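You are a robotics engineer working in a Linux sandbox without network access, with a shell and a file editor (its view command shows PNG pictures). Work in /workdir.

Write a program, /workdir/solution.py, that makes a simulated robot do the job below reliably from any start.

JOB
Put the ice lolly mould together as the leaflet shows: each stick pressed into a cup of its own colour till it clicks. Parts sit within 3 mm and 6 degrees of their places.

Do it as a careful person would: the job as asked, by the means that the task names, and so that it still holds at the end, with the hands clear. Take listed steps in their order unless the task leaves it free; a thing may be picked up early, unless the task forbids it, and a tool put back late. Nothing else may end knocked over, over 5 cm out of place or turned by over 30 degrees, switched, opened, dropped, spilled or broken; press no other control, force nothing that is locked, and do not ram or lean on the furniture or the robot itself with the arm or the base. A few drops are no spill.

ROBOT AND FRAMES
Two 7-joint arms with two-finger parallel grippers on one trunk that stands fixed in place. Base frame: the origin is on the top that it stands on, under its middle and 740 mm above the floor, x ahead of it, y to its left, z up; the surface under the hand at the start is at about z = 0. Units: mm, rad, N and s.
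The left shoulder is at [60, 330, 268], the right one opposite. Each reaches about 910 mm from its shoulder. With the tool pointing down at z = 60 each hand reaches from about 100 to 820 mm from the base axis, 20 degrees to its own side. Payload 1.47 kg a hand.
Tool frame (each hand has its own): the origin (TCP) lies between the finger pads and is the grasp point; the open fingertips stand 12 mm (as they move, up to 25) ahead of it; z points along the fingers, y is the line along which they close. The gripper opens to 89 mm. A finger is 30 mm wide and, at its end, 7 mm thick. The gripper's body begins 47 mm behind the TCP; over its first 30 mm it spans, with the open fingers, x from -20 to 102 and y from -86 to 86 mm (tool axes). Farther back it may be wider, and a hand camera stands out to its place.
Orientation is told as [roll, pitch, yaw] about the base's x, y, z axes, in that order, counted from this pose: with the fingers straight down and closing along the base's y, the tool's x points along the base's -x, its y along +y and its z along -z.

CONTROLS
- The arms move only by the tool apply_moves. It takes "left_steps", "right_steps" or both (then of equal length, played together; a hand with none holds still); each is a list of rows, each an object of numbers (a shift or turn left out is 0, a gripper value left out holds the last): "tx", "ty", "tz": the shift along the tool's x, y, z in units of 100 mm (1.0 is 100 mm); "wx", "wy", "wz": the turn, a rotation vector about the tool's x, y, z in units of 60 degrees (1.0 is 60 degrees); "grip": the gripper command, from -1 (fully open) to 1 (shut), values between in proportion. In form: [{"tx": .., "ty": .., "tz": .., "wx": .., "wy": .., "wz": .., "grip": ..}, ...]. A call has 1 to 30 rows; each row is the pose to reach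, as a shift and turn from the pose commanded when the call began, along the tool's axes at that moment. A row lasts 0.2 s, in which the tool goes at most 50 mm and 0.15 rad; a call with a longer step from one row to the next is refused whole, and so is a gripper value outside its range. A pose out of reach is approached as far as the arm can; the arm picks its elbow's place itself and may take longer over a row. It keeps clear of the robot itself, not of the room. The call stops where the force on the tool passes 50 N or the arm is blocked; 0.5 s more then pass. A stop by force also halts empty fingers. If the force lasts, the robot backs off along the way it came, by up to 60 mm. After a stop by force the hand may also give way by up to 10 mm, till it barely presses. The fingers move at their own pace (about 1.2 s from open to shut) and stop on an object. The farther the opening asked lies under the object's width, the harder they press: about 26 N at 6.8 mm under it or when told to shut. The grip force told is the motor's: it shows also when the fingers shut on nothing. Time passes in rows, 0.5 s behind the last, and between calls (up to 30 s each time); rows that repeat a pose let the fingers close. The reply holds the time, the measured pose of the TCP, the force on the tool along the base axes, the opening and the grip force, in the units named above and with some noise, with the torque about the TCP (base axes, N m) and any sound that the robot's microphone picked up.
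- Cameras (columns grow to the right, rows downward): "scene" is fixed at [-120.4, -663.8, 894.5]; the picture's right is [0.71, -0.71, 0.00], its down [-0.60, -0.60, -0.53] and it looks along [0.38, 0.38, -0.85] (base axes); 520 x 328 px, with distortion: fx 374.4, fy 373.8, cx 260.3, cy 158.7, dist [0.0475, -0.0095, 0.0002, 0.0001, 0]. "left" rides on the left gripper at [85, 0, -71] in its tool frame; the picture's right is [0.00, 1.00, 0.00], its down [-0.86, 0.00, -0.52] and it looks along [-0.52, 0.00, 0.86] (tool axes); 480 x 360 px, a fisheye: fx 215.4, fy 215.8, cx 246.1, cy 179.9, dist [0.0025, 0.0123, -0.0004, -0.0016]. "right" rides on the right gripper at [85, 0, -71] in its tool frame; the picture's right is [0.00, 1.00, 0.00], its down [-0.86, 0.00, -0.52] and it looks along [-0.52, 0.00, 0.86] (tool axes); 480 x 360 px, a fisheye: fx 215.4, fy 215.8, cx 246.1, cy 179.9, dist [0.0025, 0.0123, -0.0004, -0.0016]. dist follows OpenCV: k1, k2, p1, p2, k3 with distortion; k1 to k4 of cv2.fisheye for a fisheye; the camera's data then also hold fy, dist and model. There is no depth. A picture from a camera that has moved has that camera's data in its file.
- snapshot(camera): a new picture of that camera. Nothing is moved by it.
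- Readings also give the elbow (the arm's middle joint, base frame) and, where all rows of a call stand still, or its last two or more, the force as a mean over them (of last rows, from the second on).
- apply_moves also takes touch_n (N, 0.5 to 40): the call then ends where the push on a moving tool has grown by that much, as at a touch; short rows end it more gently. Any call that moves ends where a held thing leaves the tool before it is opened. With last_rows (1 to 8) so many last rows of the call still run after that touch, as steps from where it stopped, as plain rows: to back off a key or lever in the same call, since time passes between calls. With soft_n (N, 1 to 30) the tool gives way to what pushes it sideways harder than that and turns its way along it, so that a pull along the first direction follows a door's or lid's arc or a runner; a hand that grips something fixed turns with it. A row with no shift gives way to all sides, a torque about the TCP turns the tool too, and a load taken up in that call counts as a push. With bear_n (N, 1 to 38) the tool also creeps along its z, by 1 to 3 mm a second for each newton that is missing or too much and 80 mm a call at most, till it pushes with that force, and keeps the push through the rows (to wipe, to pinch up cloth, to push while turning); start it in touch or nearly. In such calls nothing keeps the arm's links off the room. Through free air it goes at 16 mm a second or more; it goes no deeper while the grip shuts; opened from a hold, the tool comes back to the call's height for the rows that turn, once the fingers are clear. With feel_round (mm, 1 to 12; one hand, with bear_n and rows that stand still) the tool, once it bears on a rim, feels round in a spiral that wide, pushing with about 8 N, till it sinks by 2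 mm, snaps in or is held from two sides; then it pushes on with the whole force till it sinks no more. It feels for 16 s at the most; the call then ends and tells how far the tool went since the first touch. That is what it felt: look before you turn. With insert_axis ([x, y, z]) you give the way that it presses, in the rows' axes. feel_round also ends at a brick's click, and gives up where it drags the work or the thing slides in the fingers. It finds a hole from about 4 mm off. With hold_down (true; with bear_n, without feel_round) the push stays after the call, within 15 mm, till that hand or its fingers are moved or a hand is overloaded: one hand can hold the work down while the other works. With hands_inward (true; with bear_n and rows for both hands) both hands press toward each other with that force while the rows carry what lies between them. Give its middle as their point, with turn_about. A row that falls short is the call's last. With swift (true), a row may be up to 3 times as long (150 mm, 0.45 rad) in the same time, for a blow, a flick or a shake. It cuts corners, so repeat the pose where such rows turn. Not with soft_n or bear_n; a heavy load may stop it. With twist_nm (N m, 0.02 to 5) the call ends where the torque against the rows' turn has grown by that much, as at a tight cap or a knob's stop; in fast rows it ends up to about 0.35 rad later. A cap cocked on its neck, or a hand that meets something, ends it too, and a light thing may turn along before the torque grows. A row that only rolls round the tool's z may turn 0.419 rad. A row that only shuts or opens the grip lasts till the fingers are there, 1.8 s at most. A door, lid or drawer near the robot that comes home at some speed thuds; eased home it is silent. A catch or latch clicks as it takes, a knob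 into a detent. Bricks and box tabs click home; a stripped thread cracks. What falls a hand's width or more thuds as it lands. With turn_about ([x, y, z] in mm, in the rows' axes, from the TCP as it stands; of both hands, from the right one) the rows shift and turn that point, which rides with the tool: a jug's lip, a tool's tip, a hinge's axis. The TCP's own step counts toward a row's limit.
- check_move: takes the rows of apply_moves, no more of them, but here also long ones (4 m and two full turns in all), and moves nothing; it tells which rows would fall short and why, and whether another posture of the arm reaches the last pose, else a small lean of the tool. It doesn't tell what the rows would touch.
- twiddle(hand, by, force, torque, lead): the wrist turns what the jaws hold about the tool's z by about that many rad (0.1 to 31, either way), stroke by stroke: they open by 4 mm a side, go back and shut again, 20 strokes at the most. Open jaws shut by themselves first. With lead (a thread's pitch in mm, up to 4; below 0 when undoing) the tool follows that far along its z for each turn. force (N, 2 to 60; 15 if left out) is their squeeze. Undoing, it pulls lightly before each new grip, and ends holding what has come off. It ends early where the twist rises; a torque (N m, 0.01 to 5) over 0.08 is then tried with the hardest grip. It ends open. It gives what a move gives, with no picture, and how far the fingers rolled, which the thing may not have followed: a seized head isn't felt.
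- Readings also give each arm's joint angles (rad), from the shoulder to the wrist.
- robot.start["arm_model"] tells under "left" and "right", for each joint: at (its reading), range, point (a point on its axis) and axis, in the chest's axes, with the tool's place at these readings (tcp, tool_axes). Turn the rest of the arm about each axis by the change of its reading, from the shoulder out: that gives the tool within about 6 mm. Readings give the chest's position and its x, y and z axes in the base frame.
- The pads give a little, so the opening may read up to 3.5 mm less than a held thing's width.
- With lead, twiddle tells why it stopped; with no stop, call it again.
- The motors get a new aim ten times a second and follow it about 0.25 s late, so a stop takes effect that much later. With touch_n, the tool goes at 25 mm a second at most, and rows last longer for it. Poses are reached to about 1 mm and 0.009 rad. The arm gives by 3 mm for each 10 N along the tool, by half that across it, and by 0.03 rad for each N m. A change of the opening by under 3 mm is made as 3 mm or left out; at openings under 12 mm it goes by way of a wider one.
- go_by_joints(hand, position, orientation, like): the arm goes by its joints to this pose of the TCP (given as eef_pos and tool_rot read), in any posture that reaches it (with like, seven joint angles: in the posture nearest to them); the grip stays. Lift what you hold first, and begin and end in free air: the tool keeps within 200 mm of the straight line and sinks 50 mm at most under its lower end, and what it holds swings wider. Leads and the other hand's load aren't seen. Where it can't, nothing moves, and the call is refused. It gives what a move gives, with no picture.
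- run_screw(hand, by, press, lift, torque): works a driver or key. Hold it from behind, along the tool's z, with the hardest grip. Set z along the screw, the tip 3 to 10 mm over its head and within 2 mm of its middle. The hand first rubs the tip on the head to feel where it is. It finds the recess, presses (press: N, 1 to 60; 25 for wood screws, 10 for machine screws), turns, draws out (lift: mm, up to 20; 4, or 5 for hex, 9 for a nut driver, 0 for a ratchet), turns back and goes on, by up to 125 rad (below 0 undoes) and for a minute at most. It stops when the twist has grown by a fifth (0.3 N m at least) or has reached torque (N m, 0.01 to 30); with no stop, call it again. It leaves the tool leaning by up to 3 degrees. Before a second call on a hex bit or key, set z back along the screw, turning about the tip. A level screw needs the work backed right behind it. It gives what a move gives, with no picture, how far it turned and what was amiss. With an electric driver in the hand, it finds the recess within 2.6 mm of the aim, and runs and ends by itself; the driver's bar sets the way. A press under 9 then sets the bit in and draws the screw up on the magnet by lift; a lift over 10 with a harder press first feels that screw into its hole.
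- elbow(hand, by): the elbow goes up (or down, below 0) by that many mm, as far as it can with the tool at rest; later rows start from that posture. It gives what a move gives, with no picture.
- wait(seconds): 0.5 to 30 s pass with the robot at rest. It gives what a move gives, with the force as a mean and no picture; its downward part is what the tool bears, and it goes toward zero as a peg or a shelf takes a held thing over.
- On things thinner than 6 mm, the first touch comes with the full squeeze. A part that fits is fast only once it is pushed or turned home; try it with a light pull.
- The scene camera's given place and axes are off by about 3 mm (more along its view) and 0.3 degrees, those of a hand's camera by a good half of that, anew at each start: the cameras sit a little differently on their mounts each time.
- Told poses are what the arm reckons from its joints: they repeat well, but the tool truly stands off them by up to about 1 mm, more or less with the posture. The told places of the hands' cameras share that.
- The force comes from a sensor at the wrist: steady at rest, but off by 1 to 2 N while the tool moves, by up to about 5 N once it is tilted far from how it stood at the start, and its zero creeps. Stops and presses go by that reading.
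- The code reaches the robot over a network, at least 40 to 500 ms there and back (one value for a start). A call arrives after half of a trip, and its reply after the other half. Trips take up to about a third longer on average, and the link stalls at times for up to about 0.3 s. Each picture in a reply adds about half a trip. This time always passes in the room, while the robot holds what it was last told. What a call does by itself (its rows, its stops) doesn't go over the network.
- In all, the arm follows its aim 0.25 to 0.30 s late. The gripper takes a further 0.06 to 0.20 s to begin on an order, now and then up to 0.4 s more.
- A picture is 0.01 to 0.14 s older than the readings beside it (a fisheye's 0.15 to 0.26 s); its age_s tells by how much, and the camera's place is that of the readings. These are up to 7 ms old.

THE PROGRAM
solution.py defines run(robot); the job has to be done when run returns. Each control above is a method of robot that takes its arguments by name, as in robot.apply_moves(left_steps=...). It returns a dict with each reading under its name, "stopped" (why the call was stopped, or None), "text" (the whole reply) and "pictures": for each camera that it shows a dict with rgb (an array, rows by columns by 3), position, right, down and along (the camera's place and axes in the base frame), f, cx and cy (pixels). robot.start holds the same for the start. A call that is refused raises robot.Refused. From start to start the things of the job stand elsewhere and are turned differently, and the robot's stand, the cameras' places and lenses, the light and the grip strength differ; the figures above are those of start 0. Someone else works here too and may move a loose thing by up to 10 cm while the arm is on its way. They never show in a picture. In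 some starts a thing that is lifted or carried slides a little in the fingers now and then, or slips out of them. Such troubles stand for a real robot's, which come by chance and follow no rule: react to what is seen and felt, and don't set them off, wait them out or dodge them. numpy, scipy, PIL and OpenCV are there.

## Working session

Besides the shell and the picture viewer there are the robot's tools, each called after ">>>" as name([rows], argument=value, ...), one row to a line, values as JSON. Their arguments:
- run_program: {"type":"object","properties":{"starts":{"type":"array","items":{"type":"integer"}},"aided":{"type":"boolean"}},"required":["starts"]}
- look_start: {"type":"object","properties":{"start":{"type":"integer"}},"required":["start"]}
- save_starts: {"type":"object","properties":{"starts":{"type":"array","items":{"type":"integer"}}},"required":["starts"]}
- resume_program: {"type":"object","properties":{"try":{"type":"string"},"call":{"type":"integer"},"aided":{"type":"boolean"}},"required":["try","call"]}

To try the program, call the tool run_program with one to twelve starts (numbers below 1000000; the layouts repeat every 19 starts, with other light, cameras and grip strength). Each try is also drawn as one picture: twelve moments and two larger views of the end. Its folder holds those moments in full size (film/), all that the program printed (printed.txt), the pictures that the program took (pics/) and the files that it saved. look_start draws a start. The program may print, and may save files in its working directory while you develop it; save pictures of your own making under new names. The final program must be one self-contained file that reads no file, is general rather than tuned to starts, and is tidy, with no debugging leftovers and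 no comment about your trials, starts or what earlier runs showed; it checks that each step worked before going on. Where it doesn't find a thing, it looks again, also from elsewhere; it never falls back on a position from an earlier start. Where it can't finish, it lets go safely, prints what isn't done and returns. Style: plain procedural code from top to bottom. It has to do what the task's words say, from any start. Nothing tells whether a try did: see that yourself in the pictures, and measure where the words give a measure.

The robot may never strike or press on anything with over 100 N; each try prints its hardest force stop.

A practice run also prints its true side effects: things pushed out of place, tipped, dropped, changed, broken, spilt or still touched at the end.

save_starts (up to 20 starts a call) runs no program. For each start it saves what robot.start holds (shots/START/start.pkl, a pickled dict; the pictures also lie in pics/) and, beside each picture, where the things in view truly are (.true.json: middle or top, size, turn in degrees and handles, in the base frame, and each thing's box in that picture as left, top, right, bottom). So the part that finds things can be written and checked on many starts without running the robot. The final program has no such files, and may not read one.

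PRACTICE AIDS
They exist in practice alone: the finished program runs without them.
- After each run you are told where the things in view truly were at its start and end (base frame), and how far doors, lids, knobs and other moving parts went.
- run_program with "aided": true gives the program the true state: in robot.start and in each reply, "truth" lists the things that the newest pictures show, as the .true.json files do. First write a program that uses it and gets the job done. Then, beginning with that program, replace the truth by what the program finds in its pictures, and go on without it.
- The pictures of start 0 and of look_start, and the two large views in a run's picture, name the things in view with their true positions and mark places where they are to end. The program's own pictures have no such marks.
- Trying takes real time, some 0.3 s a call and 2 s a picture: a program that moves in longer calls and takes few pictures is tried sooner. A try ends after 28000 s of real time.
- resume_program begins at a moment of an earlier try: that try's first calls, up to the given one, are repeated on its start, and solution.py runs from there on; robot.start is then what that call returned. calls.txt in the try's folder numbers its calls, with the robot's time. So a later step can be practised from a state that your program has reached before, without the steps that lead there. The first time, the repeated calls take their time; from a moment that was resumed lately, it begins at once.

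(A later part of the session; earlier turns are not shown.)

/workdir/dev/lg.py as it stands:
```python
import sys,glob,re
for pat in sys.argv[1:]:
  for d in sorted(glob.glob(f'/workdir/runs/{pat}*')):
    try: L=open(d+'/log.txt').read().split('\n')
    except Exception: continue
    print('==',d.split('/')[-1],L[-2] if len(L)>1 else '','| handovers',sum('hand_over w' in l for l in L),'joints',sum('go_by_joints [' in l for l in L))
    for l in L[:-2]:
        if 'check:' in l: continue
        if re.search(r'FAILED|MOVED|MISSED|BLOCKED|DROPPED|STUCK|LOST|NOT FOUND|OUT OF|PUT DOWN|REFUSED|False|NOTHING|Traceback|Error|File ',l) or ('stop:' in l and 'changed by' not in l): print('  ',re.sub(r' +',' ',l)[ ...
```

>>> run_program(starts=[0,3,4,5,6,7,9,11,12,13,15,17], aided=true)

```text
start 0: the program ran to its end; ended at 897 s after 498 calls; force stops 0; side effects: none; picture: runs/013_start0/film.png
truly, at the start (base frame, mm): lolly rack middle [268.0, -145.0, 30.0], turned -84.0 degrees; purple lolly cup middle [248.0, 39.0, 46.0], turned -91.0 degrees; orange lolly cup middle [435.0, 134.0, 14.0], turned 88.0 degrees; green lolly cup middle [316.0, 132.0, 46.0], turned -175.0 degrees; green lolly cup middle [314.0, 13.0, 46.0], turned 46.0 degrees; orange lolly cup middle [250.0, 111.0, 46.0], turned -91.0 degrees; purple lolly cup middle [386.0, 32.0, 38.0], turned 146.0 degrees; purple lolly stick middle [322.0, -405.0, 55.0], turned -90.0 degrees; orange lolly stick middle [242.0, -333.0, 55.0], turned -90.0 degrees; green lolly stick middle [274.0, -526.0, 18.0], turned 6.0 degrees; green lolly stick middle [322.0, -333.0, 55.0], turned -90.0 degrees; orange lolly stick middle [378.0, -508.0, 16.0], turned -56.0 degrees; purple lolly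 stick middle [93.0, -506.0, 18.0], turned 33.0 degrees; lolly mould leaflet middle [533.0, -168.0, 133.0], turned -91.0 degrees; lolly stick board middle [282.0, -405.0, 28.0], turned -90.0 degrees; lolly cup board middle [290.0, 110.0, 4.0], turned -91.0 degrees
truly, at the end (base frame, mm): lolly rack middle [270.0, -142.0, 30.0], turned -85.0 degrees; orange lolly cup middle [238.0, -144.0, 46.0], turned 95.0 degrees; green lolly cup middle [243.0, -206.0, 46.0], turned 95.0 degrees; green lolly cup middle [296.0, -77.0, 46.0], turned 95.0 degrees; orange lolly cup middle [302.0, -139.0, 46.0], turned 95.0 degrees; purple lolly cup middle [307.0, -201.0, 46.0], turned 95.0 degrees; purple lolly stick middle [307.0, -201.0, 76.0], turned 95.0 degrees; orange lolly stick middle [302.0, -139.0, 76.0], turned -85.0 degrees; green lolly stick middle [243.0, -206.0, 75.0], turned 95.0 degrees; green lolly stick middle [296.0, -76.0, 76.0], turned 95.0 degrees; orange lolly stick middle [238.0, -144.0, 75.0], turned 95.0 degrees; purple lolly stick middle [232.0, -82.0, 75.0], turned -85.0 degrees; lolly stick board middle [282.0, -405.0, 28.0], turned -90.0 degrees; blue school t-shirt middle [500.0, 274.0, 32.0], its own corners (two of the hem, then the upper outer ends) [[421.0, 269.0, 1.0], [493.0, 278.0, 1.0], [549.0, 176.0, 1.0], [445.0, 351.0, 1.0]], the middle of its top edge [584.0, 252.0, 5.0], 20% lying open
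The mould is put together.

start 3: the program ran to its end; ended at 879 s after 481 calls; force stops 0; side effects: none; picture: runs/013_start3/film.png
truly, at the start (base frame, mm): lolly rack middle [253.0, -203.0, 30.0], turned -177.0 degrees; purple lolly cup middle [267.0, -67.0, 46.0], turned 113.0 degrees; orange lolly cup middle [328.0, 40.0, 46.0], turned -84.0 degrees; green lolly cup middle [241.0, 103.0, 46.0], turned -84.0 degrees; green lolly cup middle [322.0, -58.0, 46.0], turned 108.0 degrees; orange lolly cup middle [122.0, 11.0, 14.0], turned -111.0 degrees; purple lolly cup middle [321.0, 111.0, 46.0], turned -84.0 degrees; purple lolly stick middle [322.0, -455.0, 55.0], turned -90.0 degrees; orange lolly stick middle [242.0, -383.0, 55.0], turned -90.0 degrees; green lolly stick middle [282.0, -572.0, 18.0], turned -10.0 degrees; green lolly stick middle [375.0, -356.0, 22.0], turned -156.0 degrees; orange lolly stick middle [352.0, -553.0, 26.0], turned 126.0 degrees; purple lolly stick middle [263.0, -458.0, 53.0], turned -19.0 degrees; lolly mould leaflet middle [538.0, -156.0, 133.0], turned -89.0 degrees; lolly cup board middle [288.0, 36.0, 4.0], turned -84.0 degrees; blue school t-shirt middle [500.0, 224.0, 32.0], its own corners (two of the hem, then the upper outer ends) [[421.0, 219.0, 1.0], [493.0, 228.0, 1.0], [549.0, 126.0, 1.0], [445.0, 301.0, 1.0]], the middle of its top edge [584.0, 202.0, 5.0], 20% lying open
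truly, at the end (base frame, mm): lolly rack middle [256.0, -204.0, 30.0], turned -177.0 degrees; purple lolly cup middle [316.0, -169.0, 46.0], turned -177.0 degrees; orange lolly cup middle [258.0, -236.0, 46.0], turned -177.0 degrees; green lolly cup middle [319.0, -233.0, 46.0], turned -177.0 degrees; green lolly cup middle [193.0, -176.0, 46.0], turned 3.0 degrees; orange lolly cup middle [255.0, -172.0, 46.0], turned -177.0 degrees; purple lolly cup middle [196.0, -239.0, 46.0], turned 3.0 degrees; purple lolly stick middle [196.0, -239.0, 76.0], turned -177.0 degrees; orange lolly stick middle [258.0, -236.0, 76.0], turned 3.0 degrees; green lolly stick middle [193.0, -176.0, 76.0], turned 3.0 degrees; green lolly stick middle [319.0, -233.0, 76.0], turned -177.0 degrees; orange lolly stick middle [255.0, -172.0, 76.0], turned 3.0 degrees; purple lolly stick middle [316.0, -169.0, 75.0], turned 3.0 degrees; lolly stick board middle [281.0, -455.0, 28.0], turned -90.0 degrees; blue school t-shirt middle [500.0, 224.0, 32.0], its own corners (two of the hem, then the upper outer ends) [[421.0, 219.0, 1.0], [493.0, 228.0, 1.0], [549.0, 126.0, 1.0], [445.0, 301.0, 1.0]], the middle of its top edge [584.0, 202.0, 5.0], 20% lying open
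The mould is put together.

start 4: the program ran to its end; ended at 918 s after 603 calls; force stops 0; side effects: none; picture: runs/013_start4/film.png
truly, at the start (base frame, mm): lolly rack middle [295.0, -194.0, 30.0], turned -138.0 degrees; purple lolly cup middle [242.0, -27.0, 46.0], turned -90.0 degrees; orange lolly cup middle [380.0, -3.0, 38.0], turned -108.0 degrees; green lolly cup middle [209.0, 114.0, 46.0], turned -2.0 degrees; green lolly cup middle [306.0, -3.0, 46.0], turned -72.0 degrees; orange lolly cup middle [242.0, 45.0, 46.0], turned -90.0 degrees; purple lolly cup middle [322.0, 117.0, 46.0], turned -90.0 degrees; purple lolly stick middle [313.0, -462.0, 55.0], turned -87.0 degrees; orange lolly stick middle [267.0, -420.0, 26.0], turned 20.0 degrees; green lolly stick middle [183.0, -548.0, 22.0], turned -5.0 degrees; green lolly stick middle [359.0, -369.0, 22.0], turned 157.0 degrees; orange lolly stick middle [317.0, -534.0, 55.0], turned -87.0 degrees; purple lolly stick middle [233.0, -466.0, 55.0], turned -87.0 degrees; lolly mould leaflet middle [560.0, -263.0, 133.0], turned -88.0 degrees; lolly cup board middle [282.0, 45.0, 4.0], turned -90.0 degrees; lolly stick board middle [273.0, -464.0, 28.0], turned -87.0 degrees
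truly, at the end (base frame, mm): lolly rack middle [305.0, -193.0, 30.0], turned -139.0 degrees; purple lolly cup middle [331.0, -128.0, 46.0], turned -138.0 degrees; orange lolly cup middle [326.0, -218.0, 46.0], turned -139.0 degrees; green lolly cup middle [237.0, -210.0, 46.0], turned 41.0 degrees; green lolly cup middle [373.0, -177.0, 46.0], turned -139.0 degrees; orange lolly cup middle [284.0, -169.0, 46.0], turned -139.0 degrees; purple lolly cup middle [279.0, -258.0, 46.0], turned -139.0 degrees; purple lolly stick middle [279.0, -258.0, 75.0], turned 41.0 degrees; orange lolly stick middle [326.0, -218.0, 76.0], turned 41.0 degrees; green lolly stick middle [237.0, -210.0, 76.0], turned -140.0 degrees; green lolly stick middle [373.0, -177.0, 76.0], turned -138.0 degrees; orange lolly stick middle [317.0, -534.0, 55.0], turned -87.0 degrees; purple lolly stick middle [331.0, -128.0, 75.0], turned 41.0 degrees; lolly stick board middle [273.0, -464.0, 28.0], turned -87.0 degrees; blue school t-shirt middle [500.0, 224.0, 32.0], its own corners (two of the hem, then the upper outer ends) [[421.0, 219.0, 1.0], [493.0, 228.0, 1.0], [549.0, 126.0, 1.0], [445.0, 301.0, 1.0]], the middle of its top edge [584.0, 202.0, 5.0], 20% lying open
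truly, parts that move: dial turns from 0 (shut) to 355 (open) degrees: 0 at the start, 0 to 0 on the way, 0 at the end
Not done: the orange stick for hole 5.

start 5: the program ran to its end; ended at 775 s after 451 calls; force stops 0; side effects: none; picture: runs/013_start5/film.png
truly, at the start (base frame, mm): lolly rack middle [317.0, -186.0, 30.0], turned -11.0 degrees; purple lolly cup middle [221.0, -25.0, 46.0], turned -93.0 degrees; orange lolly cup middle [305.0, 8.0, 46.0], turned 11.0 degrees; green lolly cup middle [227.0, 116.0, 46.0], turned 105.0 degrees; green lolly cup middle [327.0, -59.0, 46.0], turned 72.0 degrees; orange lolly cup middle [387.0, -60.0, 38.0], turned -86.0 degrees; purple lolly cup middle [322.0, 117.0, 46.0], turned -90.0 degrees; purple lolly stick middle [283.0, -444.0, 26.0], turned 161.0 degrees; orange lolly stick middle [220.0, -398.0, 53.0], turned 0.0 degrees; green lolly stick middle [210.0, -588.0, 18.0], turned -130.0 degrees; green lolly stick middle [374.0, -402.0, 22.0], turned -166.0 degrees; orange lolly stick middle [342.0, -518.0, 54.0], turned -145.0 degrees; purple lolly stick middle [242.0, -455.0, 55.0], turned -90.0 degrees; lolly mould leaflet middle [555.0, -153.0, 133.0], turned -90.0 degrees; lolly cup board middle [282.0, 45.0, 4.0], turned -90.0 degrees; dial middle [800.0, -240.0, 208.0], turned to 0.0 degrees (shut 0.0, open 355.0)
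truly, at the end (base frame, mm): lolly rack middle [315.0, -186.0, 30.0], turned -11.0 degrees; purple lolly cup middle [381.0, -165.0, 46.0], turned -11.0 degrees; orange lolly cup middle [309.0, -218.0, 46.0], turned -11.0 degrees; green lolly cup middle [369.0, -229.0, 46.0], turned -11.0 degrees; green lolly cup middle [259.0, -143.0, 46.0], turned 169.0 degrees; orange lolly cup middle [321.0, -154.0, 46.0], turned -11.0 degrees; purple lolly cup middle [248.0, -206.0, 46.0], turned 169.0 degrees; purple lolly stick middle [248.0, -206.0, 75.0], turned 169.0 degrees; orange lolly stick middle [309.0, -218.0, 76.0], turned 169.0 degrees; green lolly stick middle [260.0, -143.0, 76.0], turned 169.0 degrees; green lolly stick middle [370.0, -229.0, 75.0], turned 169.0 degrees; orange lolly stick middle [321.0, -154.0, 76.0], turned 169.0 degrees; purple lolly stick middle [381.0, -165.0, 75.0], turned 169.0 degrees; lolly stick board middle [282.0, -455.0, 28.0], turned -90.0 degrees; blue school t-shirt middle [500.0, 224.0, 32.0], its own corners (two of the hem, then the upper outer ends) [[421.0, 220.0, 1.0], [493.0, 228.0, 1.0], [549.0, 126.0, 1.0], [445.0, 301.0, 1.0]], the middle of its top edge [584.0, 202.0, 5.0], 20% lying open
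truly, parts that move: dial turns from 0 (shut) to 355 (open) degrees: 0 at the start, 0 to 0 on the way, 0 at the end
The mould is put together.

start 6: the program ran to its end; ended at 736 s after 468 calls; force stops 0; side effects: none; picture: runs/013_start6/film.png
truly, at the start (base frame, mm): lolly rack middle [252.0, -216.0, 30.0], turned 81.0 degrees; purple lolly cup middle [264.0, -29.0, 46.0], turned -114.0 degrees; orange lolly cup middle [346.0, -48.0, 46.0], turned 92.0 degrees; green lolly cup middle [209.0, -43.0, 46.0], turned -87.0 degrees; green lolly cup middle [382.0, 36.0, 38.0], turned -7.0 degrees; orange lolly cup middle [259.0, 47.0, 46.0], turned 56.0 degrees; purple lolly cup middle [322.0, 117.0, 46.0], turned -90.0 degrees; purple lolly stick middle [376.0, -490.0, 21.0], turned -35.0 degrees; orange lolly stick middle [260.0, -380.0, 54.0], turned -56.0 degrees; green lolly stick middle [182.0, -558.0, 18.0], turned -164.0 degrees; green lolly stick middle [322.0, -383.0, 55.0], turned -90.0 degrees; orange lolly stick middle [350.0, -588.0, 18.0], turned -38.0 degrees; purple lolly stick middle [281.0, -466.0, 26.0], turned 175.0 degrees; lolly mould leaflet middle [559.0, -138.0, 133.0], turned -85.0 degrees; lolly cup board middle [282.0, 45.0, 4.0], turned -90.0 degrees; blue school t-shirt middle [500.0, 224.0, 32.0], its own corners (two of the hem, then the upper outer ends) [[421.0, 219.0, 1.0], [493.0, 228.0, 1.0], [549.0, 126.0, 1.0], [445.0, 301.0, 1.0]], the middle of its top edge [584.0, 202.0, 5.0], 20% lying open
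truly, at the end (base frame, mm): lolly rack middle [255.0, -215.0, 30.0], turned 82.0 degrees; purple lolly cup middle [233.0, -150.0, 46.0], turned -98.0 degrees; orange lolly cup middle [287.0, -219.0, 46.0], turned 82.0 degrees; green lolly cup middle [216.0, -272.0, 46.0], turned 82.0 degrees; green lolly cup middle [296.0, -158.0, 46.0], turned -98.0 degrees; orange lolly cup middle [224.0, -211.0, 46.0], turned 82.0 degrees; purple lolly cup middle [279.0, -281.0, 46.0], turned 82.0 degrees; purple lolly stick middle [279.0, -281.0, 76.0], turned -97.0 degrees; orange lolly stick middle [287.0, -219.0, 76.0], turned 82.0 degrees; green lolly stick middle [216.0, -273.0, 75.0], turned -98.0 degrees; green lolly stick middle [296.0, -158.0, 76.0], turned 82.0 degrees; orange lolly stick middle [224.0, -211.0, 75.0], turned 82.0 degrees; purple lolly stick middle [233.0, -150.0, 75.0], turned 83.0 degrees; lolly stick board middle [282.0, -455.0, 28.0], turned -90.0 degrees; blue school t-shirt middle [500.0, 224.0, 32.0], its own corners (two of the hem, then the upper outer ends) [[421.0, 219.0, 1.0], [493.0, 228.0, 1.0], [549.0, 126.0, 1.0], [445.0, 301.0, 1.0]], the middle of its top edge [584.0, 202.0, 5.0], 20% lying open
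The mould is put together.

start 7: the program ran to its end; ended at 1044 s after 631 calls; force stops 0; side effects: none; picture: runs/013_start7/film.png
truly, at the start (base frame, mm): lolly rack middle [248.0, -238.0, 30.0], turned -3.0 degrees; purple lolly cup middle [245.0, -31.0, 46.0], turned -85.0 degrees; orange lolly cup middle [207.0, 34.0, 46.0], turned 76.0 degrees; green lolly cup middle [234.0, 113.0, 46.0], turned -85.0 degrees; green lolly cup middle [315.0, -45.0, 46.0], turned 105.0 degrees; orange lolly cup middle [383.0, -66.0, 38.0], turned 144.0 degrees; purple lolly cup middle [314.0, 119.0, 46.0], turned -85.0 degrees; purple lolly stick middle [332.0, -474.0, 55.0], turned -98.0 degrees; orange lolly stick middle [262.0, -392.0, 55.0], turned -98.0 degrees; green lolly stick middle [200.0, -551.0, 24.0], turned -141.0 degrees; green lolly stick middle [341.0, -402.0, 55.0], turned -98.0 degrees; orange lolly stick middle [364.0, -565.0, 24.0], turned -10.0 degrees; purple lolly stick middle [252.0, -463.0, 55.0], turned -98.0 degrees; lolly mould leaflet middle [535.0, -242.0, 133.0], turned -90.0 degrees; lolly stick board middle [292.0, -468.0, 28.0], turned -98.0 degrees; lolly cup board middle [279.0, 44.0, 4.0], turned -85.0 degrees
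truly, at the end (base frame, mm): lolly rack middle [252.0, -238.0, 30.0], turned -4.0 degrees; purple lolly cup middle [316.0, -209.0, 46.0], turned 176.0 degrees; orange lolly cup middle [250.0, -269.0, 46.0], turned 176.0 degrees; green lolly cup middle [193.0, -201.0, 46.0], turned 176.0 degrees; green lolly cup middle [312.0, -274.0, 46.0], turned 176.0 degrees; orange lolly cup middle [254.0, -205.0, 46.0], turned 176.0 degrees; purple lolly cup middle [188.0, -265.0, 46.0], turned -4.0 degrees; purple lolly stick middle [316.0, -209.0, 75.0], turned -4.0 degrees; orange lolly stick middle [254.0, -205.0, 76.0], turned 176.0 degrees; green lolly stick middle [312.0, -274.0, 76.0], turned 176.0 degrees; green lolly stick middle [192.0, -201.0, 76.0], turned -4.0 degrees; orange lolly stick middle [250.0, -269.0, 76.0], turned -3.0 degrees; purple lolly stick middle [188.0, -265.0, 75.0], turned -4.0 degrees; lolly stick board middle [292.0, -468.0, 28.0], turned -98.0 degrees; blue school t-shirt middle [500.0, 224.0, 32.0], its own corners (two of the hem, then the upper outer ends) [[421.0, 220.0, 1.0], [493.0, 228.0, 1.0], [549.0, 126.0, 1.0], [445.0, 301.0, 1.0]], the middle of its top edge [584.0, 202.0, 5.0], 20% lying open
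The mould is put together.

start 9: the program ran to its end; ended at 850 s after 547 calls; force stops 0; side effects: none; picture: runs/013_start9/film.png
truly, at the start (base frame, mm): lolly rack middle [292.0, -140.0, 30.0], turned 170.0 degrees; purple lolly cup middle [314.0, 7.0, 46.0], turned -42.0 degrees; orange lolly cup middle [241.0, 6.0, 46.0], turned -177.0 degrees; green lolly cup middle [231.0, 141.0, 46.0], turned -14.0 degrees; green lolly cup middle [384.0, 154.0, 38.0], turned 91.0 degrees; orange lolly cup middle [270.0, 86.0, 46.0], turned -5.0 degrees; purple lolly cup middle [335.0, 165.0, 46.0], turned -94.0 degrees; purple lolly stick middle [378.0, -409.0, 21.0], turned -27.0 degrees; orange lolly stick middle [242.0, -333.0, 55.0], turned -90.0 degrees; green lolly stick middle [188.0, -397.0, 22.0], turned -165.0 degrees; green lolly stick middle [322.0, -333.0, 55.0], turned -90.0 degrees; orange lolly stick middle [336.0, -473.0, 54.0], turned -103.0 degrees; purple lolly stick middle [281.0, -408.0, 26.0], turned -23.0 degrees; lolly mould leaflet middle [552.0, -115.0, 133.0], turned -84.0 degrees; lolly cup board middle [290.0, 95.0, 4.0], turned -94.0 degrees; lolly stick board middle [282.0, -405.0, 28.0], turned -90.0 degrees
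truly, at the end (base frame, mm): lolly rack middle [292.0, -139.0, 30.0], turned 167.0 degrees; purple lolly cup middle [360.0, -122.0, 46.0], turned -13.0 degrees; orange lolly cup middle [300.0, -108.0, 46.0], turned -13.0 degrees; green lolly cup middle [240.0, -94.0, 46.0], turned -13.0 degrees; green lolly cup middle [345.0, -184.0, 46.0], turned 167.0 degrees; orange lolly cup middle [285.0, -170.0, 46.0], turned -14.0 degrees; purple lolly cup middle [225.0, -156.0, 46.0], turned 167.0 degrees; purple lolly stick middle [360.0, -122.0, 76.0], turned 166.0 degrees; orange lolly stick middle [285.0, -170.0, 76.0], turned 166.0 degrees; green lolly stick middle [345.0, -184.0, 75.0], turned 167.0 degrees; green lolly stick middle [240.0, -94.0, 76.0], turned -13.0 degrees; orange lolly stick middle [300.0, -108.0, 76.0], turned -13.0 degrees; purple lolly stick middle [225.0, -156.0, 77.0], turned -13.0 degrees; lolly stick board middle [283.0, -405.0, 28.0], turned -91.0 degrees; blue school t-shirt middle [500.0, 274.0, 32.0], its own corners (two of the hem, then the upper outer ends) [[421.0, 269.0, 1.0], [493.0, 278.0, 1.0], [549.0, 176.0, 1.0], [445.0, 351.0, 1.0]], the middle of its top edge [584.0, 252.0, 5.0], 20% lying open
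The mould is put together.

start 11: the program ran to its end; ended at 830 s after 539 calls; force stops 0; side effects: none; picture: runs/013_start11/film.png
truly, at the start (base frame, mm): lolly rack middle [251.0, -216.0, 30.0], turned -81.0 degrees; purple lolly cup middle [242.0, -27.0, 46.0], turned -90.0 degrees; orange lolly cup middle [385.0, 31.0, 38.0], turned 147.0 degrees; green lolly cup middle [284.0, 51.0, 46.0], turned -78.0 degrees; green lolly cup middle [300.0, -58.0, 46.0], turned -68.0 degrees; orange lolly cup middle [382.0, -58.0, 38.0], turned -113.0 degrees; purple lolly cup middle [322.0, 117.0, 46.0], turned -90.0 degrees; purple lolly stick middle [322.0, -455.0, 55.0], turned -90.0 degrees; orange lolly stick middle [242.0, -383.0, 55.0], turned -90.0 degrees; green lolly stick middle [228.0, -597.0, 18.0], turned -113.0 degrees; green lolly stick middle [322.0, -383.0, 55.0], turned -90.0 degrees; orange lolly stick middle [291.0, -550.0, 26.0], turned -131.0 degrees; purple lolly stick middle [242.0, -455.0, 55.0], turned -90.0 degrees; lolly mould leaflet middle [558.0, -146.0, 133.0], turned -86.0 degrees; blue school t-shirt middle [500.0, 224.0, 32.0], its own corners (two of the hem, then the upper outer ends) [[421.0, 219.0, 1.0], [493.0, 228.0, 1.0], [549.0, 126.0, 1.0], [445.0, 301.0, 1.0]], the middle of its top edge [584.0, 202.0, 5.0], 20% lying open; lolly cup board middle [282.0, 45.0, 4.0], turned -90.0 degrees
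truly, at the end (base frame, mm): lolly rack middle [252.0, -217.0, 30.0], turned -81.0 degrees; purple lolly cup middle [210.0, -160.0, 46.0], turned -81.0 degrees; orange lolly cup middle [221.0, -222.0, 46.0], turned 99.0 degrees; green lolly cup middle [274.0, -150.0, 46.0], turned -81.0 degrees; green lolly cup middle [230.0, -283.0, 46.0], turned -81.0 degrees; orange lolly cup middle [284.0, -212.0, 46.0], turned -81.0 degrees; purple lolly cup middle [293.0, -272.0, 46.0], turned -81.0 degrees; purple lolly stick middle [293.0, -272.0, 75.0], turned -81.0 degrees; orange lolly stick middle [284.0, -212.0, 76.0], turned -81.0 degrees; green lolly stick middle [230.0, -283.0, 75.0], turned 98.0 degrees; green lolly stick middle [274.0, -150.0, 76.0], turned -81.0 degrees; orange lolly stick middle [221.0, -223.0, 76.0], turned 99.0 degrees; purple lolly stick middle [210.0, -160.0, 76.0], turned -81.0 degrees; lolly stick board middle [281.0, -455.0, 28.0], turned -90.0 degrees; blue school t-shirt middle [500.0, 224.0, 32.0], its own corners (two of the hem, then the upper outer ends) [[421.0, 219.0, 1.0], [493.0, 228.0, 1.0], [549.0, 126.0, 1.0], [445.0, 301.0, 1.0]], the middle of its top edge [584.0, 202.0, 5.0], 20% lying open
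The mould is put together.

start 12: the program ran to its end; ended at 682 s after 446 calls; force stops 0; side effects: none; picture: runs/013_start12/film.png
truly, at the start (base frame, mm): lolly rack middle [268.0, -258.0, 30.0], turned 173.0 degrees; purple lolly cup middle [147.0, -19.0, 14.0], turned -108.0 degrees; orange lolly cup middle [312.0, 31.0, 46.0], turned -85.0 degrees; green lolly cup middle [227.0, 96.0, 46.0], turned -85.0 degrees; green lolly cup middle [376.0, -33.0, 38.0], turned 142.0 degrees; orange lolly cup middle [232.0, 25.0, 46.0], turned -85.0 degrees; purple lolly cup middle [279.0, -55.0, 46.0], turned 144.0 degrees; purple lolly stick middle [340.0, -455.0, 54.0], turned 77.0 degrees; orange lolly stick middle [242.0, -383.0, 55.0], turned -90.0 degrees; green lolly stick middle [192.0, -534.0, 22.0], turned -31.0 degrees; green lolly stick middle [322.0, -383.0, 55.0], turned -90.0 degrees; orange lolly stick middle [362.0, -560.0, 18.0], turned 108.0 degrees; purple lolly stick middle [242.0, -455.0, 55.0], turned -90.0 degrees; lolly mould leaflet middle [542.0, -217.0, 133.0], turned -85.0 degrees; lolly cup board middle [272.0, 28.0, 4.0], turned -85.0 degrees; lolly stick board middle [282.0, -455.0, 28.0], turned -90.0 degrees
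truly, at the end (base frame, mm): lolly rack middle [267.0, -258.0, 30.0], turned 174.0 degrees; purple lolly cup middle [201.0, -284.0, 46.0], turned -6.0 degrees; orange lolly cup middle [270.0, -226.0, 46.0], turned 174.0 degrees; green lolly cup middle [325.0, -296.0, 46.0], turned 174.0 degrees; green lolly cup middle [208.0, -220.0, 46.0], turned 174.0 degrees; orange lolly cup middle [264.0, -289.0, 46.0], turned -6.0 degrees; purple lolly cup middle [331.0, -233.0, 46.0], turned 174.0 degrees; purple lolly stick middle [331.0, -233.0, 76.0], turned 175.0 degrees; orange lolly stick middle [270.0, -226.0, 76.0], turned -6.0 degrees; green lolly stick middle [325.0, -296.0, 75.0], turned 174.0 degrees; green lolly stick middle [208.0, -220.0, 76.0], turned 175.0 degrees; orange lolly stick middle [264.0, -289.0, 76.0], turned 174.0 degrees; purple lolly stick middle [201.0, -284.0, 76.0], turned -6.0 degrees; lolly stick board middle [282.0, -455.0, 28.0], turned -90.0 degrees; blue school t-shirt middle [500.0, 224.0, 32.0], its own corners (two of the hem, then the upper outer ends) [[421.0, 220.0, 1.0], [493.0, 228.0, 1.0], [549.0, 126.0, 1.0], [445.0, 301.0, 1.0]], the middle of its top edge [584.0, 202.0, 5.0], 20% lying open
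The mould is put together.

start 13: the program ran to its end; ended at 791 s after 458 calls; force stops 0; side effects: none; picture: runs/013_start13/film.png
truly, at the start (base frame, mm): lolly rack middle [282.0, -205.0, 30.0], turned -90.0 degrees; purple lolly cup middle [241.0, -57.0, 46.0], turned 51.0 degrees; orange lolly cup middle [408.0, 32.0, 14.0], turned 119.0 degrees; green lolly cup middle [274.0, 115.0, 46.0], turned -69.0 degrees; green lolly cup middle [336.0, -24.0, 46.0], turned -86.0 degrees; orange lolly cup middle [235.0, 38.0, 46.0], turned 44.0 degrees; purple lolly cup middle [326.0, 120.0, 46.0], turned -86.0 degrees; purple lolly stick middle [322.0, -455.0, 55.0], turned -90.0 degrees; orange lolly stick middle [242.0, -383.0, 55.0], turned -90.0 degrees; green lolly stick middle [202.0, -595.0, 18.0], turned -113.0 degrees; green lolly stick middle [299.0, -347.0, 17.0], turned 180.0 degrees; orange lolly stick middle [281.0, -528.0, 26.0], turned 3.0 degrees; purple lolly stick middle [242.0, -455.0, 55.0], turned -90.0 degrees; lolly mould leaflet middle [555.0, -188.0, 133.0], turned -88.0 degrees; lolly cup board middle [292.0, 45.0, 4.0], turned -86.0 degrees; blue school t-shirt middle [500.0, 224.0, 32.0], its own corners (two of the hem, then the upper outer ends) [[421.0, 219.0, 1.0], [493.0, 228.0, 1.0], [549.0, 126.0, 1.0], [445.0, 301.0, 1.0]], the middle of its top edge [584.0, 202.0, 5.0], 20% lying open
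truly, at the end (base frame, mm): lolly rack middle [283.0, -203.0, 30.0], turned -89.0 degrees; purple lolly cup middle [316.0, -265.0, 46.0], turned 91.0 degrees; orange lolly cup middle [251.0, -204.0, 46.0], turned 91.0 degrees; green lolly cup middle [251.0, -266.0, 46.0], turned -89.0 degrees; green lolly cup middle [315.0, -140.0, 46.0], turned -89.0 degrees; orange lolly cup middle [314.0, -203.0, 46.0], turned 91.0 degrees; purple lolly cup middle [250.0, -142.0, 46.0], turned -90.0 degrees; purple lolly stick middle [316.0, -265.0, 75.0], turned -89.0 degrees; orange lolly stick middle [314.0, -203.0, 76.0], turned -89.0 degrees; green lolly stick middle [315.0, -141.0, 76.0], turned 91.0 degrees; green lolly stick middle [299.0, -346.0, 18.0], turned -180.0 degrees; orange lolly stick middle [251.0, -203.0, 75.0], turned 91.0 degrees; purple lolly stick middle [250.0, -142.0, 75.0], turned -89.0 degrees; lolly stick board middle [281.0, -455.0, 28.0], turned -90.0 degrees; blue school t-shirt middle [500.0, 224.0, 32.0], its own corners (two of the hem, then the upper outer ends) [[421.0, 219.0, 1.0], [493.0, 228.0, 1.0], [549.0, 126.0, 1.0], [445.0, 301.0, 1.0]], the middle of its top edge [584.0, 202.0, 5.0], 20% lying open
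Not done: the green stick for hole 6.

start 15: the program ran to its end; ended at 1098 s after 636 calls; force stops 0; side effects: none; picture: runs/013_start15/film.png
truly, at the start (base frame, mm): lolly rack middle [287.0, -219.0, 30.0], turned 22.0 degrees; purple lolly cup middle [224.0, -64.0, 46.0], turned 167.0 degrees; orange lolly cup middle [353.0, 51.0, 46.0], turned 71.0 degrees; green lolly cup middle [242.0, 117.0, 46.0], turned -90.0 degrees; green lolly cup middle [397.0, -9.0, 14.0], turned 135.0 degrees; orange lolly cup middle [259.0, 13.0, 46.0], turned -40.0 degrees; purple lolly cup middle [322.0, 117.0, 46.0], turned -90.0 degrees; purple lolly stick middle [322.0, -455.0, 55.0], turned -90.0 degrees; orange lolly stick middle [242.0, -383.0, 55.0], turned -90.0 degrees; green lolly stick middle [270.0, -556.0, 26.0], turned 114.0 degrees; green lolly stick middle [286.0, -389.0, 26.0], turned -18.0 degrees; orange lolly stick middle [322.0, -527.0, 55.0], turned -90.0 degrees; purple lolly stick middle [242.0, -455.0, 55.0], turned -90.0 degrees; lolly cup board middle [282.0, 45.0, 4.0], turned -90.0 degrees; lolly mould leaflet middle [539.0, -247.0, 133.0], turned -85.0 degrees; blue school t-shirt middle [500.0, 224.0, 32.0], its own corners (two of the hem, then the upper outer ends) [[421.0, 219.0, 1.0], [493.0, 228.0, 1.0], [549.0, 126.0, 1.0], [445.0, 301.0, 1.0]], the middle of its top edge [584.0, 202.0, 5.0], 20% lying open
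truly, at the end (base frame, mm): lolly rack middle [289.0, -219.0, 30.0], turned 22.0 degrees; purple lolly cup middle [334.0, -167.0, 46.0], turned -158.0 degrees; orange lolly cup middle [277.0, -190.0, 46.0], turned 21.0 degrees; green lolly cup middle [358.0, -227.0, 46.0], turned -158.0 degrees; green lolly cup middle [219.0, -212.0, 46.0], turned -159.0 degrees; orange lolly cup middle [300.0, -249.0, 46.0], turned 22.0 degrees; purple lolly cup middle [242.0, -271.0, 46.0], turned 22.0 degrees; purple lolly stick middle [243.0, -271.0, 76.0], turned -158.0 degrees; orange lolly stick middle [277.0, -190.0, 76.0], turned 21.0 degrees; green lolly stick middle [358.0, -227.0, 75.0], turned 22.0 degrees; green lolly stick middle [220.0, -212.0, 75.0], turned -159.0 degrees; orange lolly stick middle [300.0, -249.0, 76.0], turned 22.0 degrees; purple lolly stick middle [334.0, -166.0, 75.0], turned 22.0 degrees; lolly stick board middle [281.0, -455.0, 28.0], turned -90.0 degrees; blue school t-shirt middle [500.0, 224.0, 32.0], its own corners (two of the hem, then the upper outer ends) [[421.0, 219.0, 1.0], [493.0, 228.0, 1.0], [549.0, 126.0, 1.0], [445.0, 301.0, 1.0]], the middle of its top edge [584.0, 202.0, 5.0], 20% lying open
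truly, parts that move: dial turns from 0 (shut) to 355 (open) degrees: 0 at the start, 0 to 0 on the way, 0 at the end
The mould is put together.

start 17: the program ran to its end; ended at 1107 s after 713 calls; force stops 0; side effects: none; picture: runs/013_start17/film.png
truly, at the start (base frame, mm): lolly rack middle [298.0, -196.0, 30.0], turned 102.0 degrees; purple lolly cup middle [209.0, -27.0, 46.0], turned 47.0 degrees; orange lolly cup middle [384.0, 35.0, 38.0], turned -143.0 degrees; green lolly cup middle [242.0, 117.0, 46.0], turned -90.0 degrees; green lolly cup middle [407.0, -44.0, 23.0], turned -2.0 degrees; orange lolly cup middle [242.0, 45.0, 46.0], turned -90.0 degrees; purple lolly cup middle [322.0, 117.0, 46.0], turned -90.0 degrees; purple lolly stick middle [295.0, -486.0, 26.0], turned 150.0 degrees; orange lolly stick middle [261.0, -376.0, 55.0], turned -95.0 degrees; green lolly stick middle [202.0, -577.0, 18.0], turned -165.0 degrees; green lolly stick middle [340.0, -383.0, 55.0], turned -95.0 degrees; orange lolly stick middle [310.0, -577.0, 23.0], turned -78.0 degrees; purple lolly stick middle [119.0, -497.0, 26.0], turned -133.0 degrees; lolly mould leaflet middle [555.0, -265.0, 133.0], turned -90.0 degrees; blue school t-shirt middle [500.0, 224.0, 32.0], its own corners (two of the hem, then the upper outer ends) [[421.0, 220.0, 1.0], [493.0, 228.0, 1.0], [549.0, 126.0, 1.0], [445.0, 301.0, 1.0]], the middle of its top edge [584.0, 202.0, 5.0], 20% lying open; lolly cup board middle [282.0, 45.0, 4.0], turned -90.0 degrees
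truly, at the end (base frame, mm): lolly rack middle [298.0, -196.0, 30.0], turned 102.0 degrees; orange lolly cup middle [329.0, -189.0, 46.0], turned 102.0 degrees; green lolly cup middle [316.0, -129.0, 46.0], turned 102.0 degrees; green lolly cup middle [279.0, -263.0, 46.0], turned -78.0 degrees; orange lolly cup middle [266.0, -203.0, 46.0], turned -78.0 degrees; purple lolly cup middle [341.0, -250.0, 46.0], turned -78.0 degrees; orange lolly stick middle [328.0, -189.0, 76.0], turned -78.0 degrees; green lolly stick middle [279.0, -263.0, 75.0], turned 102.0 degrees; green lolly stick middle [316.0, -128.0, 76.0], turned -78.0 degrees; orange lolly stick middle [266.0, -203.0, 75.0], turned 102.0 degrees; purple lolly stick middle [341.0, -250.0, 77.0], turned 102.0 degrees; lolly stick board middle [293.0, -454.0, 28.0], turned -95.0 degrees; blue school t-shirt middle [500.0, 224.0, 32.0], its own corners (two of the hem, then the upper outer ends) [[421.0, 220.0, 1.0], [493.0, 228.0, 1.0], [549.0, 126.0, 1.0], [445.0, 301.0, 1.0]], the middle of its top edge [584.0, 202.0, 5.0], 20% lying open; lolly mould leaflet middle [555.0, -265.0, 133.0], turned -90.0 degrees
truly, parts that move: dial turns from 0 (shut) to 355 (open) degrees: 0 at the start, 0 to 0 on the way, 0 at the end
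The mould is put together.
```

```bash
cd /workdir; python dev/lg.py 013 | cut -c1-150
```

```text
== 013_start0  896.9 c498 END cpu 104 real 1451 done 12 | handovers 6 joints 7
    632.8 c352 seat_held -> MOVED
== 013_start11  829.8 c539 END cpu 113 real 1355 done 12 | handovers 5 joints 7
    294.9 c198 REFUSED go_by_joints it found no way there; nothing moved
    296.3 c200 REFUSED go_by_joints it found no way there; nothing moved
    296.3 c200 travel -> FAILED right [230.0, -283.0, 159.0] z[0.01, 0.0, -1.0]
    296.3 c200 seat_held -> OUT OF REACH
    298.2 c206 REFUSED go_by_joints it found no way there; nothing moved
    299.6 c208 REFUSED go_by_joints it found no way there; nothing moved
    299.6 c208 travel -> FAILED right [230.0, -283.0, 159.0] z[-0.01, -0.0, -1.0]
    299.6 c208 seat_held -> OUT OF REACH
    686.6 c453 travel -> FAILED left [241.0, -282.0, 187.0] z[-0.24, -0.04, -0.97]
    686.6 c453 seat_held -> OUT OF REACH
    686.6 c453 put_down PUT DOWN
    702.3 c459 fill -> PUT DOWN
== 013_start12  682.3 c446 END cpu 89 real 1132 done 12 | handovers 3 joints 7
    574.7 c375 REFUSED go_by_joints it found no way there; nothing moved
    574.7 c375 travel -> FAILED left [263.0, -291.0, 177.0] z[-0.0, 0.01, -1.0]
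    574.7 c375 seat_held -> OUT OF REACH
== 013_start13  791.3 c458 END cpu 191 real 1354 done 11 | handovers 3 joints 4
    658.2 c410 fill -> BLOCKED
    674.5 c416 fill -> BLOCKED
    690.4 c422 fill -> BLOCKED
    706.7 c428 fill -> BLOCKED
    722.9 c434 fill -> BLOCKED
    740.3 c440 fill -> BLOCKED
    756.9 c446 fill -> BLOCKED
    774.1 c452 fill -> BLOCKED
== 013_start15 1098.2 c636 END cpu 159 real 1815 done 12 | handovers 6 joints 12
    135.1 c78 stop: stopped in row 5 (right hand): the held thing left the tool; the comma thud [([276.5, 14.8, 204.9], [0.1, 0.3, -0.1])]
    139.1 c79 fill -> DROPPED
    478.3 c274 TRUTH MOVED lolly cup board [282.0, 45.0, 4.0] -90.0 -> [289.0, 38.0, 4.0] -91.0
    550.9 c318 stop: stopped in row 1 (right hand): the held thing left the tool; the comma [([280.2, -552.6, 96.4], [-0.2, 0.1, 0.1])]
    553.3 c319 fill -> DROPPED
    673.5 c392 seat_held -> MOVED
    751.2 c442 stop: stopped in row 9 (left hand): the held thing left the tool; the comman thud [([322.7, -42.0, 237.3], [0.1, 0.0, 0.4])]
    755.6 c443 fill -> DROPPED
== 013_start17 1107.1 c713 END cpu 162 real 1738 done 12 | handovers 9 joints 13
    207.8 c127 close_on -> False gap 46.1 off [1.0, -0.3, -70.6]
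    207.8 c127 pick_up -> MISSED
    207.8 c127 fill -> MISSED
    329.8 c217 stop: stopped in row 13 (left hand): the held thing left the tool; the comma thud, thud [([314.6, 65.6, 217.2], [-0.5, 0.4, -1.7])]
    337.4 c218 fill -> DROPPED
    595.6 c382 seat_held -> MOVED
    601.8 c388 seat_held -> STUCK
    605.5 c392 seat_held -> STUCK
    605.5 c392 put_down PUT DOWN
    617.3 c398 fill -> PUT DOWN
    653.1 c421 travel -> FAILED right [399.0, -26.0, 179.0] z[0.0, 0.0, -1.0]
    893.7 c571 seat_held -> MOVED
    900.0 c577 seat_held -> STUCK
    903.8 c581 seat_held -> STUCK
    903.8 c581 put_down PUT DOWN
    915.7 c587 fill -> PUT DOWN
== 013_start3  878.7 c481 END cpu 94 real 1345 done 12 | handovers 4 joints 7
    230.8 c130 REFUSED go_by_joints it found no way there; nothing moved
    232.6 c132 REFUSED go_by_joints it found no way there; nothing moved
    234.4 c134 REFUSED go_by_joints it found no way there; nothing moved
    234.4 c134 travel -> FAILED right [195.0, -238.0, 160.0] z[-0.0, -0.01, -1.0]
    234.4 c134 seat_held -> OUT OF REACH
== 013_start4  918.0 c603 END cpu 141 real 1452 done 11 | handovers 5 joints 15
    384.2 c257 fill -> MOVED
    440.8 c291 fill -> MOVED
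    602.0 c382 fill -> MOVED
    663.7 c432 travel -> FAILED left [239.0, -206.0, 180.0] z[-0.18, -0.18, -0.97]
    663.7 c432 seat_held -> OUT OF REACH
    744.9 c486 fill -> MOVED
    759.9 c493 fill -> NOT FOUND
    798.7 c521 fill -> MOVED
    815.9 c531 fill -> NOT FOUND
    855.0 c558 fill -> MOVED
    879.0 c574 fill -> NOT FOUND
    913.9 c601 fill -> MOVED
== 013_start5  774.8 c451 END cpu 95 real 1285 done 12 | handovers 4 joints 7
== 013_start6  736.2 c468 END cpu 93 real 1247 done 12 | handovers 4 joints 7
== 013_start7 1043.5 c631 END cpu 120 real 1580 done 12 | handovers 6 joints 13
    139.3 c82 REFUSED go_by_joints it found no way there; nothing moved
    140.9 c84 REFUSED go_by_joints it found no way there; nothing moved
    140.9 c84 travel -> FAILED right [188.0, -203.0, 159.0] z[0.0, 0.0, -1.0]
    140.9 c84 seat_held -> OUT OF REACH
    143.6 c90 REFUSED go_by_joints it found no way there; nothing moved
    145.2 c92 REFUSED go_by_joints it found no way there; nothing moved
    146.8 c94 REFUSED go_by_joints it found no way there; nothing moved
    146.8 c94 travel -> FAILED right [188.0, -203.0, 159.0] z[-0.0, -0.0, -1.0]
    146.8 c94 seat_held -> OUT OF REACH
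    350.3 c220 REFUSED go_by_joints it found no way there; nothing moved
    351.9 c222 REFUSED go_by_joints it found no way there; nothing moved
    353.4 c224 REFUSED go_by_joints it found no way there; nothing moved
    353.4 c224 travel -> FAILED right [186.0, -266.0, 161.0] z[-0.0, 0.0, -1.0]
    353.4 c224 seat_held -> OUT OF REACH
    442.5 c286 stop: stopped in row 10 (right hand): the held thing left the tool; the comm thud [([236.7, -168.0, 201.1], [0.0, 0.0, 0.0])]
    447.3 c287 fill -> DROPPED
    538.9 c338 stop: stopped in row 10 (left hand): the held thing left the tool; the comma thud [([312.5, -167.0, 202.1], [0.2, -0.5, 0.2])]
    543.6 c339 fill -> DROPPED
== 013_start9  849.6 c547 END cpu 131 real 1393 done 12 | handovers 3 joints 5
    152.0 c93 pick_up -> MOVED
    152.0 c93 fill -> MOVED
    162.4 c102 pick_up -> MOVED
    162.4 c102 fill -> MOVED
    533.5 c348 put_down PUT DOWN
    554.6 c355 fill -> PUT DOWN
    703.8 c450 seat_held -> MOVED
    783.0 c505 follow_fixture -> LOST rack
    788.8 c511 seat_held -> MOVED
    793.6 c514 seat_held -> MOVED
```

```bash
cd /workdir; f(){ awk -v a=$2 -v b=$3 '$1>=a && $1<=b' runs/013_start$1/log.txt | sed 's/  */ /g; s/ (1 is at the shoulder)//; s/would fall short: //; s/another posture of the arm reaches the last pose/OTHER/' | cut -c1-${4:-190}; echo; }; f 7 135 175; f 3 226 250; f 11 290 300; f 11 680 687;  f 12 570 576; f 4 660 664
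```

```text
 136.6 c76 see_held -> right gr-cup[233.0, 114.0, 136.0] t1 y95 sup0.91 sc47 ERR[-0.5, 1.1, 1.1] dt1 dy-0 w24 z[-0.0, -0.0, -1.0] tip[0.0, 0.2, 56.6] gap 24.1 P15 S3
 136.6 c77 check: right hand row 7 (row 7: the arm would meet the robot's body; short by 12.0 mm and 0.0 rad; OTHER)
 136.6 c78 check: right hand row 9 (row 9: the arm would meet the robot's body; short by 12.0 mm and 0.0 rad; OTHER)
 136.6 c79 check: right hand row 11, 12, 13, 14, 15 (row 11: the arm would meet the robot's body; short by 12.0 mm and 0.192 rad; OTHER)
 136.6 c80 check: right hand row 15, 16, 17 (row 15: the arm would meet the robot's body; short by 25.0 mm and 0.0 rad; OTHER)
 139.3 c82 REFUSED go_by_joints it found no way there; nothing moved
 140.9 c84 REFUSED go_by_joints it found no way there; nothing moved
 140.9 c84 travel -> FAILED right [188.0, -203.0, 159.0] z[0.0, 0.0, -1.0]
 140.9 c84 seat_held -> OUT OF REACH
 140.9 c85 check: right hand row 7 (row 7: the arm would meet the robot's body; short by 31.0 mm and 0.0 rad; OTHER)
 140.9 c86 check: right hand row 8 (row 8: the arm would meet the robot's body; short by 31.0 mm and 0.0 rad; OTHER)
 140.9 c87 check: right hand row 11, 12, 13, 14 (row 11: joint 2, 7 at its end; short by 28.0 mm and 0.419 rad; OTHER)
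 140.9 c88 check: right hand row 10, 11, 12, 13, 14, 15 (row 10: joint 2, 7 at its end; short by 6.0 mm and 0.122 rad; OTHER)
 143.6 c90 REFUSED go_by_joints it found no way there; nothing moved
 145.2 c92 REFUSED go_by_joints it found no way there; nothing moved
 146.8 c94 REFUSED go_by_joints it found no way there; nothing moved
 146.8 c94 travel -> FAILED right [188.0, -203.0, 159.0] z[-0.0, -0.0, -1.0]
 146.8 c94 seat_held -> OUT OF REACH
 146.8 c94 hand_over w41 z[0.0, 1.0, -0.0] tip[0.0, 8.0, 31.0] S4
 153.5 c97 check: left hand row 7, 8 (row 7: joint 2, 7 at its end; short by 40.0 mm and 0.384 rad; OTHER)
 153.5 c98 check: left hand row 8, 9, 10 (row 8: joint 2, 7 at its end; short by 31.0 mm and 0.349 rad; OTHER)
 163.5 c104 see_held -> right gr-cup[299.0, 69.0, 215.0] t45 y-0 sup0.79 sc60 ERR[0.2, 0.9, -0.5] dt0 dy-0 w24 z[0.0, -0.0, -1.0] tip[0.9, 0.0, 58.4] gap 24.1 P17 S5
 170.0 c108 close_on -> True gap 42.0 off [-0.4, 0.3, -0.2]
 173.2 c112 see_held -> left gr-cup[299.0, 70.0, 215.0] t45 y-0 sup0.70 sc39 ERR[-0.6, 1.8, -0.4] dt-0 dy-0 w41 z[0.0, -1.0, -0.0] tip[0.2, -8.7, 31.8] gap 42.0 P19 S6

 227.0 c124 see_held -> right pu-cup[321.0, 113.0, 136.0] t1 y96 sup0.91 sc46 ERR[-0.3, 0.7, 0.3] dt0 dy0 w24 z[-0.0, -0.01, -1.0] tip[-0.1, -0.2, 57.5] gap 24.0 P25 S11
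 227.0 c125 check: right hand row 8 (row 8: the arm would meet the robot's body; short by 34.0 mm and 0.0 rad; OTHER)
 227.0 c126 check: right hand row 9 (row 9: the arm would meet the robot's body; short by 34.0 mm and 0.0 rad; OTHER)
 227.0 c127 check: right hand row 11, 12, 13, 14, 15 (row 11: joint 2, 7 at its end; short by 24.0 mm and 0.297 rad; OTHER)
 227.0 c128 check: right hand row 11, 12, 13, 14, 15, 16 (row 11: joint 2, 7 at its end; short by 16.0 mm and 0.384 rad; OTHER)
 230.8 c130 REFUSED go_by_joints it found no way there; nothing moved
 232.6 c132 REFUSED go_by_joints it found no way there; nothing moved
 234.4 c134 REFUSED go_by_joints it found no way there; nothing moved
 234.4 c134 travel -> FAILED right [195.0, -238.0, 160.0] z[-0.0, -0.01, -1.0]
 234.4 c134 seat_held -> OUT OF REACH
 241.2 c137 see_held -> right pu-cup[196.0, -238.0, 114.0] t0 y-177 sup0.84 sc43 ERR[-0.4, 0.4, 0.1] dt-1 dy0 w24 z[-0.01, -0.01, -1.0] tip[-0.2, -0.3, 57.6] gap 24.0 P26 S12
 246.4 c140 stop: stopped in row 6 (right hand): the force on the tool changed by as muc [([195.7, -238.4, 91.3], [-0.5, 0.3, 0.9])]
 248.4 c140 off [0.8, -0.0, 0.8] F [-0.5, 0.3, 0.9]

 290.0 c189 close_on -> True gap 24.1 off [0.4, 0.2, -0.4]
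 292.6 c192 see_held -> right gr-cup[299.0, -58.0, 135.0] t2 y113 sup0.87 sc45 ERR[0.1, -0.0, -0.8] dt1 dy-0 w24 z[0.0, -0.01, -1.0] tip[-0.3, -0.0, 56.2] gap 24.1 P40 S23
 292.6 c193 check: right hand row 6 (row 6: the arm would meet the robot's body; short by 35.0 mm and 0.0 rad; OTHER)
 292.6 c194 check: right hand row 7 (row 7: the arm would meet the robot's body; short by 34.0 mm and 0.0 rad; OTHER)
 292.6 c195 check: right hand row 9, 10, 11, 12, 13, 14, 15, 16, 17, 18 (row 9: joint 2, 7 at its end; short by 4.0 mm and 0.105 rad; OTHER)
 292.6 c196 check: right hand row 9, 10, 11, 12, 13, 14, 15, 16, 17, 18, 19 (row 9: joint 2, 7 at its end; short by 5.0 mm and 0.157 rad; OTHER)
 294.9 c198 REFUSED go_by_joints it found no way there; nothing moved
 296.3 c200 REFUSED go_by_joints it found no way there; nothing moved
 296.3 c200 travel -> FAILED right [230.0, -283.0, 159.0] z[0.01, 0.0, -1.0]
 296.3 c200 seat_held -> OUT OF REACH
 296.3 c201 check: right hand row 8, 9, 10 (row 8: the arm would meet the robot's body; short by 26.0 mm and 0.297 rad; OTHER)
 296.3 c202 check: right hand row 8, 9, 10, 11 (row 8: joint 2, 7 at its end; short by 18.0 mm and 0.175 rad; OTHER)
 296.3 c203 check: right hand row 11 (row 11: the arm would meet the robot's body; short by 12.0 mm and 0.0 rad; OTHER)
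 296.3 c204 check: right hand row 12 (row 12: the arm would meet the robot's body; short by 23.0 mm and 0.0 rad; OTHER)
 298.2 c206 REFUSED go_by_joints it found no way there; nothing moved
 299.6 c208 REFUSED go_by_joints it found no way there; nothing moved
 299.6 c208 travel -> FAILED right [230.0, -283.0, 159.0] z[-0.01, -0.0, -1.0]
 299.6 c208 seat_held -> OUT OF REACH
 299.6 c208 hand_over w41 z[0.0, 1.0, -0.0] tip[0.0, 8.0, 31.0] S24

 681.0 c452 go_by_joints ['left'] [340.0, -255.0, 280.0] like [1.1, 0.7, 0.1, 1.3, 0.2, 1.2, -1.9] q [0.9, 0.9, 0.3, 0.6, 0.0, 1.7, -1.9]
 686.6 c453 check: left hand row 2, 3, 4 (row 2: the arm would meet the other arm; short by 10.0 mm and 0.0 rad; no clear posture reaches the last pose from here; it does with the tool turne
 686.6 c453 travel -> FAILED left [241.0, -282.0, 187.0] z[-0.24, -0.04, -0.97]
 686.6 c453 seat_held -> OUT OF REACH
 686.6 c453 put_down PUT DOWN

 573.0 c370 check: left hand row 6, 7, 8, 9, 10 (row 6: the arm would meet the robot's body; short by 7.0 mm and 0.052 rad; OTHER)
 573.0 c371 check: left hand row 7, 8, 9, 10, 11 (row 7: the arm would meet the robot's body; short by 37.0 mm and 0.297 rad; OTHER)
 573.0 c372 check: left hand row 9, 10, 11, 12 (row 9: the arm would meet the other arm; short by 35.0 mm and 0.419 rad; OTHER)
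 573.0 c373 check: left hand row 11, 12, 13 (row 11: the arm would meet the other arm; short by 13.0 mm and 0.0 rad; OTHER)
 574.7 c375 REFUSED go_by_joints it found no way there; nothing moved
 574.7 c375 travel -> FAILED left [263.0, -291.0, 177.0] z[-0.0, 0.01, -1.0]
 574.7 c375 seat_held -> OUT OF REACH

 660.9 c431 go_by_joints ['left'] [298.0, -165.0, 280.0] like [1.3, 1.0, -0.5, 1.0, -2.4, -1.3, 1.5] q [-0.1, 0.5, 1.4, 1.7, -0.3, 1.2, -1.1]
 663.7 c432 check: left hand row 3, 4 (row 3: the arm would meet the other arm; short by 44.0 mm and 0.0 rad; OTHER)
 663.7 c432 travel -> FAILED left [239.0, -206.0, 180.0] z[-0.18, -0.18, -0.97]
 663.7 c432 seat_held -> OUT OF REACH
 663.7 c432 hand_over w48 z[0.0, 1.0, -0.0] tip[0.0, 9.0, 51.5] S59
```

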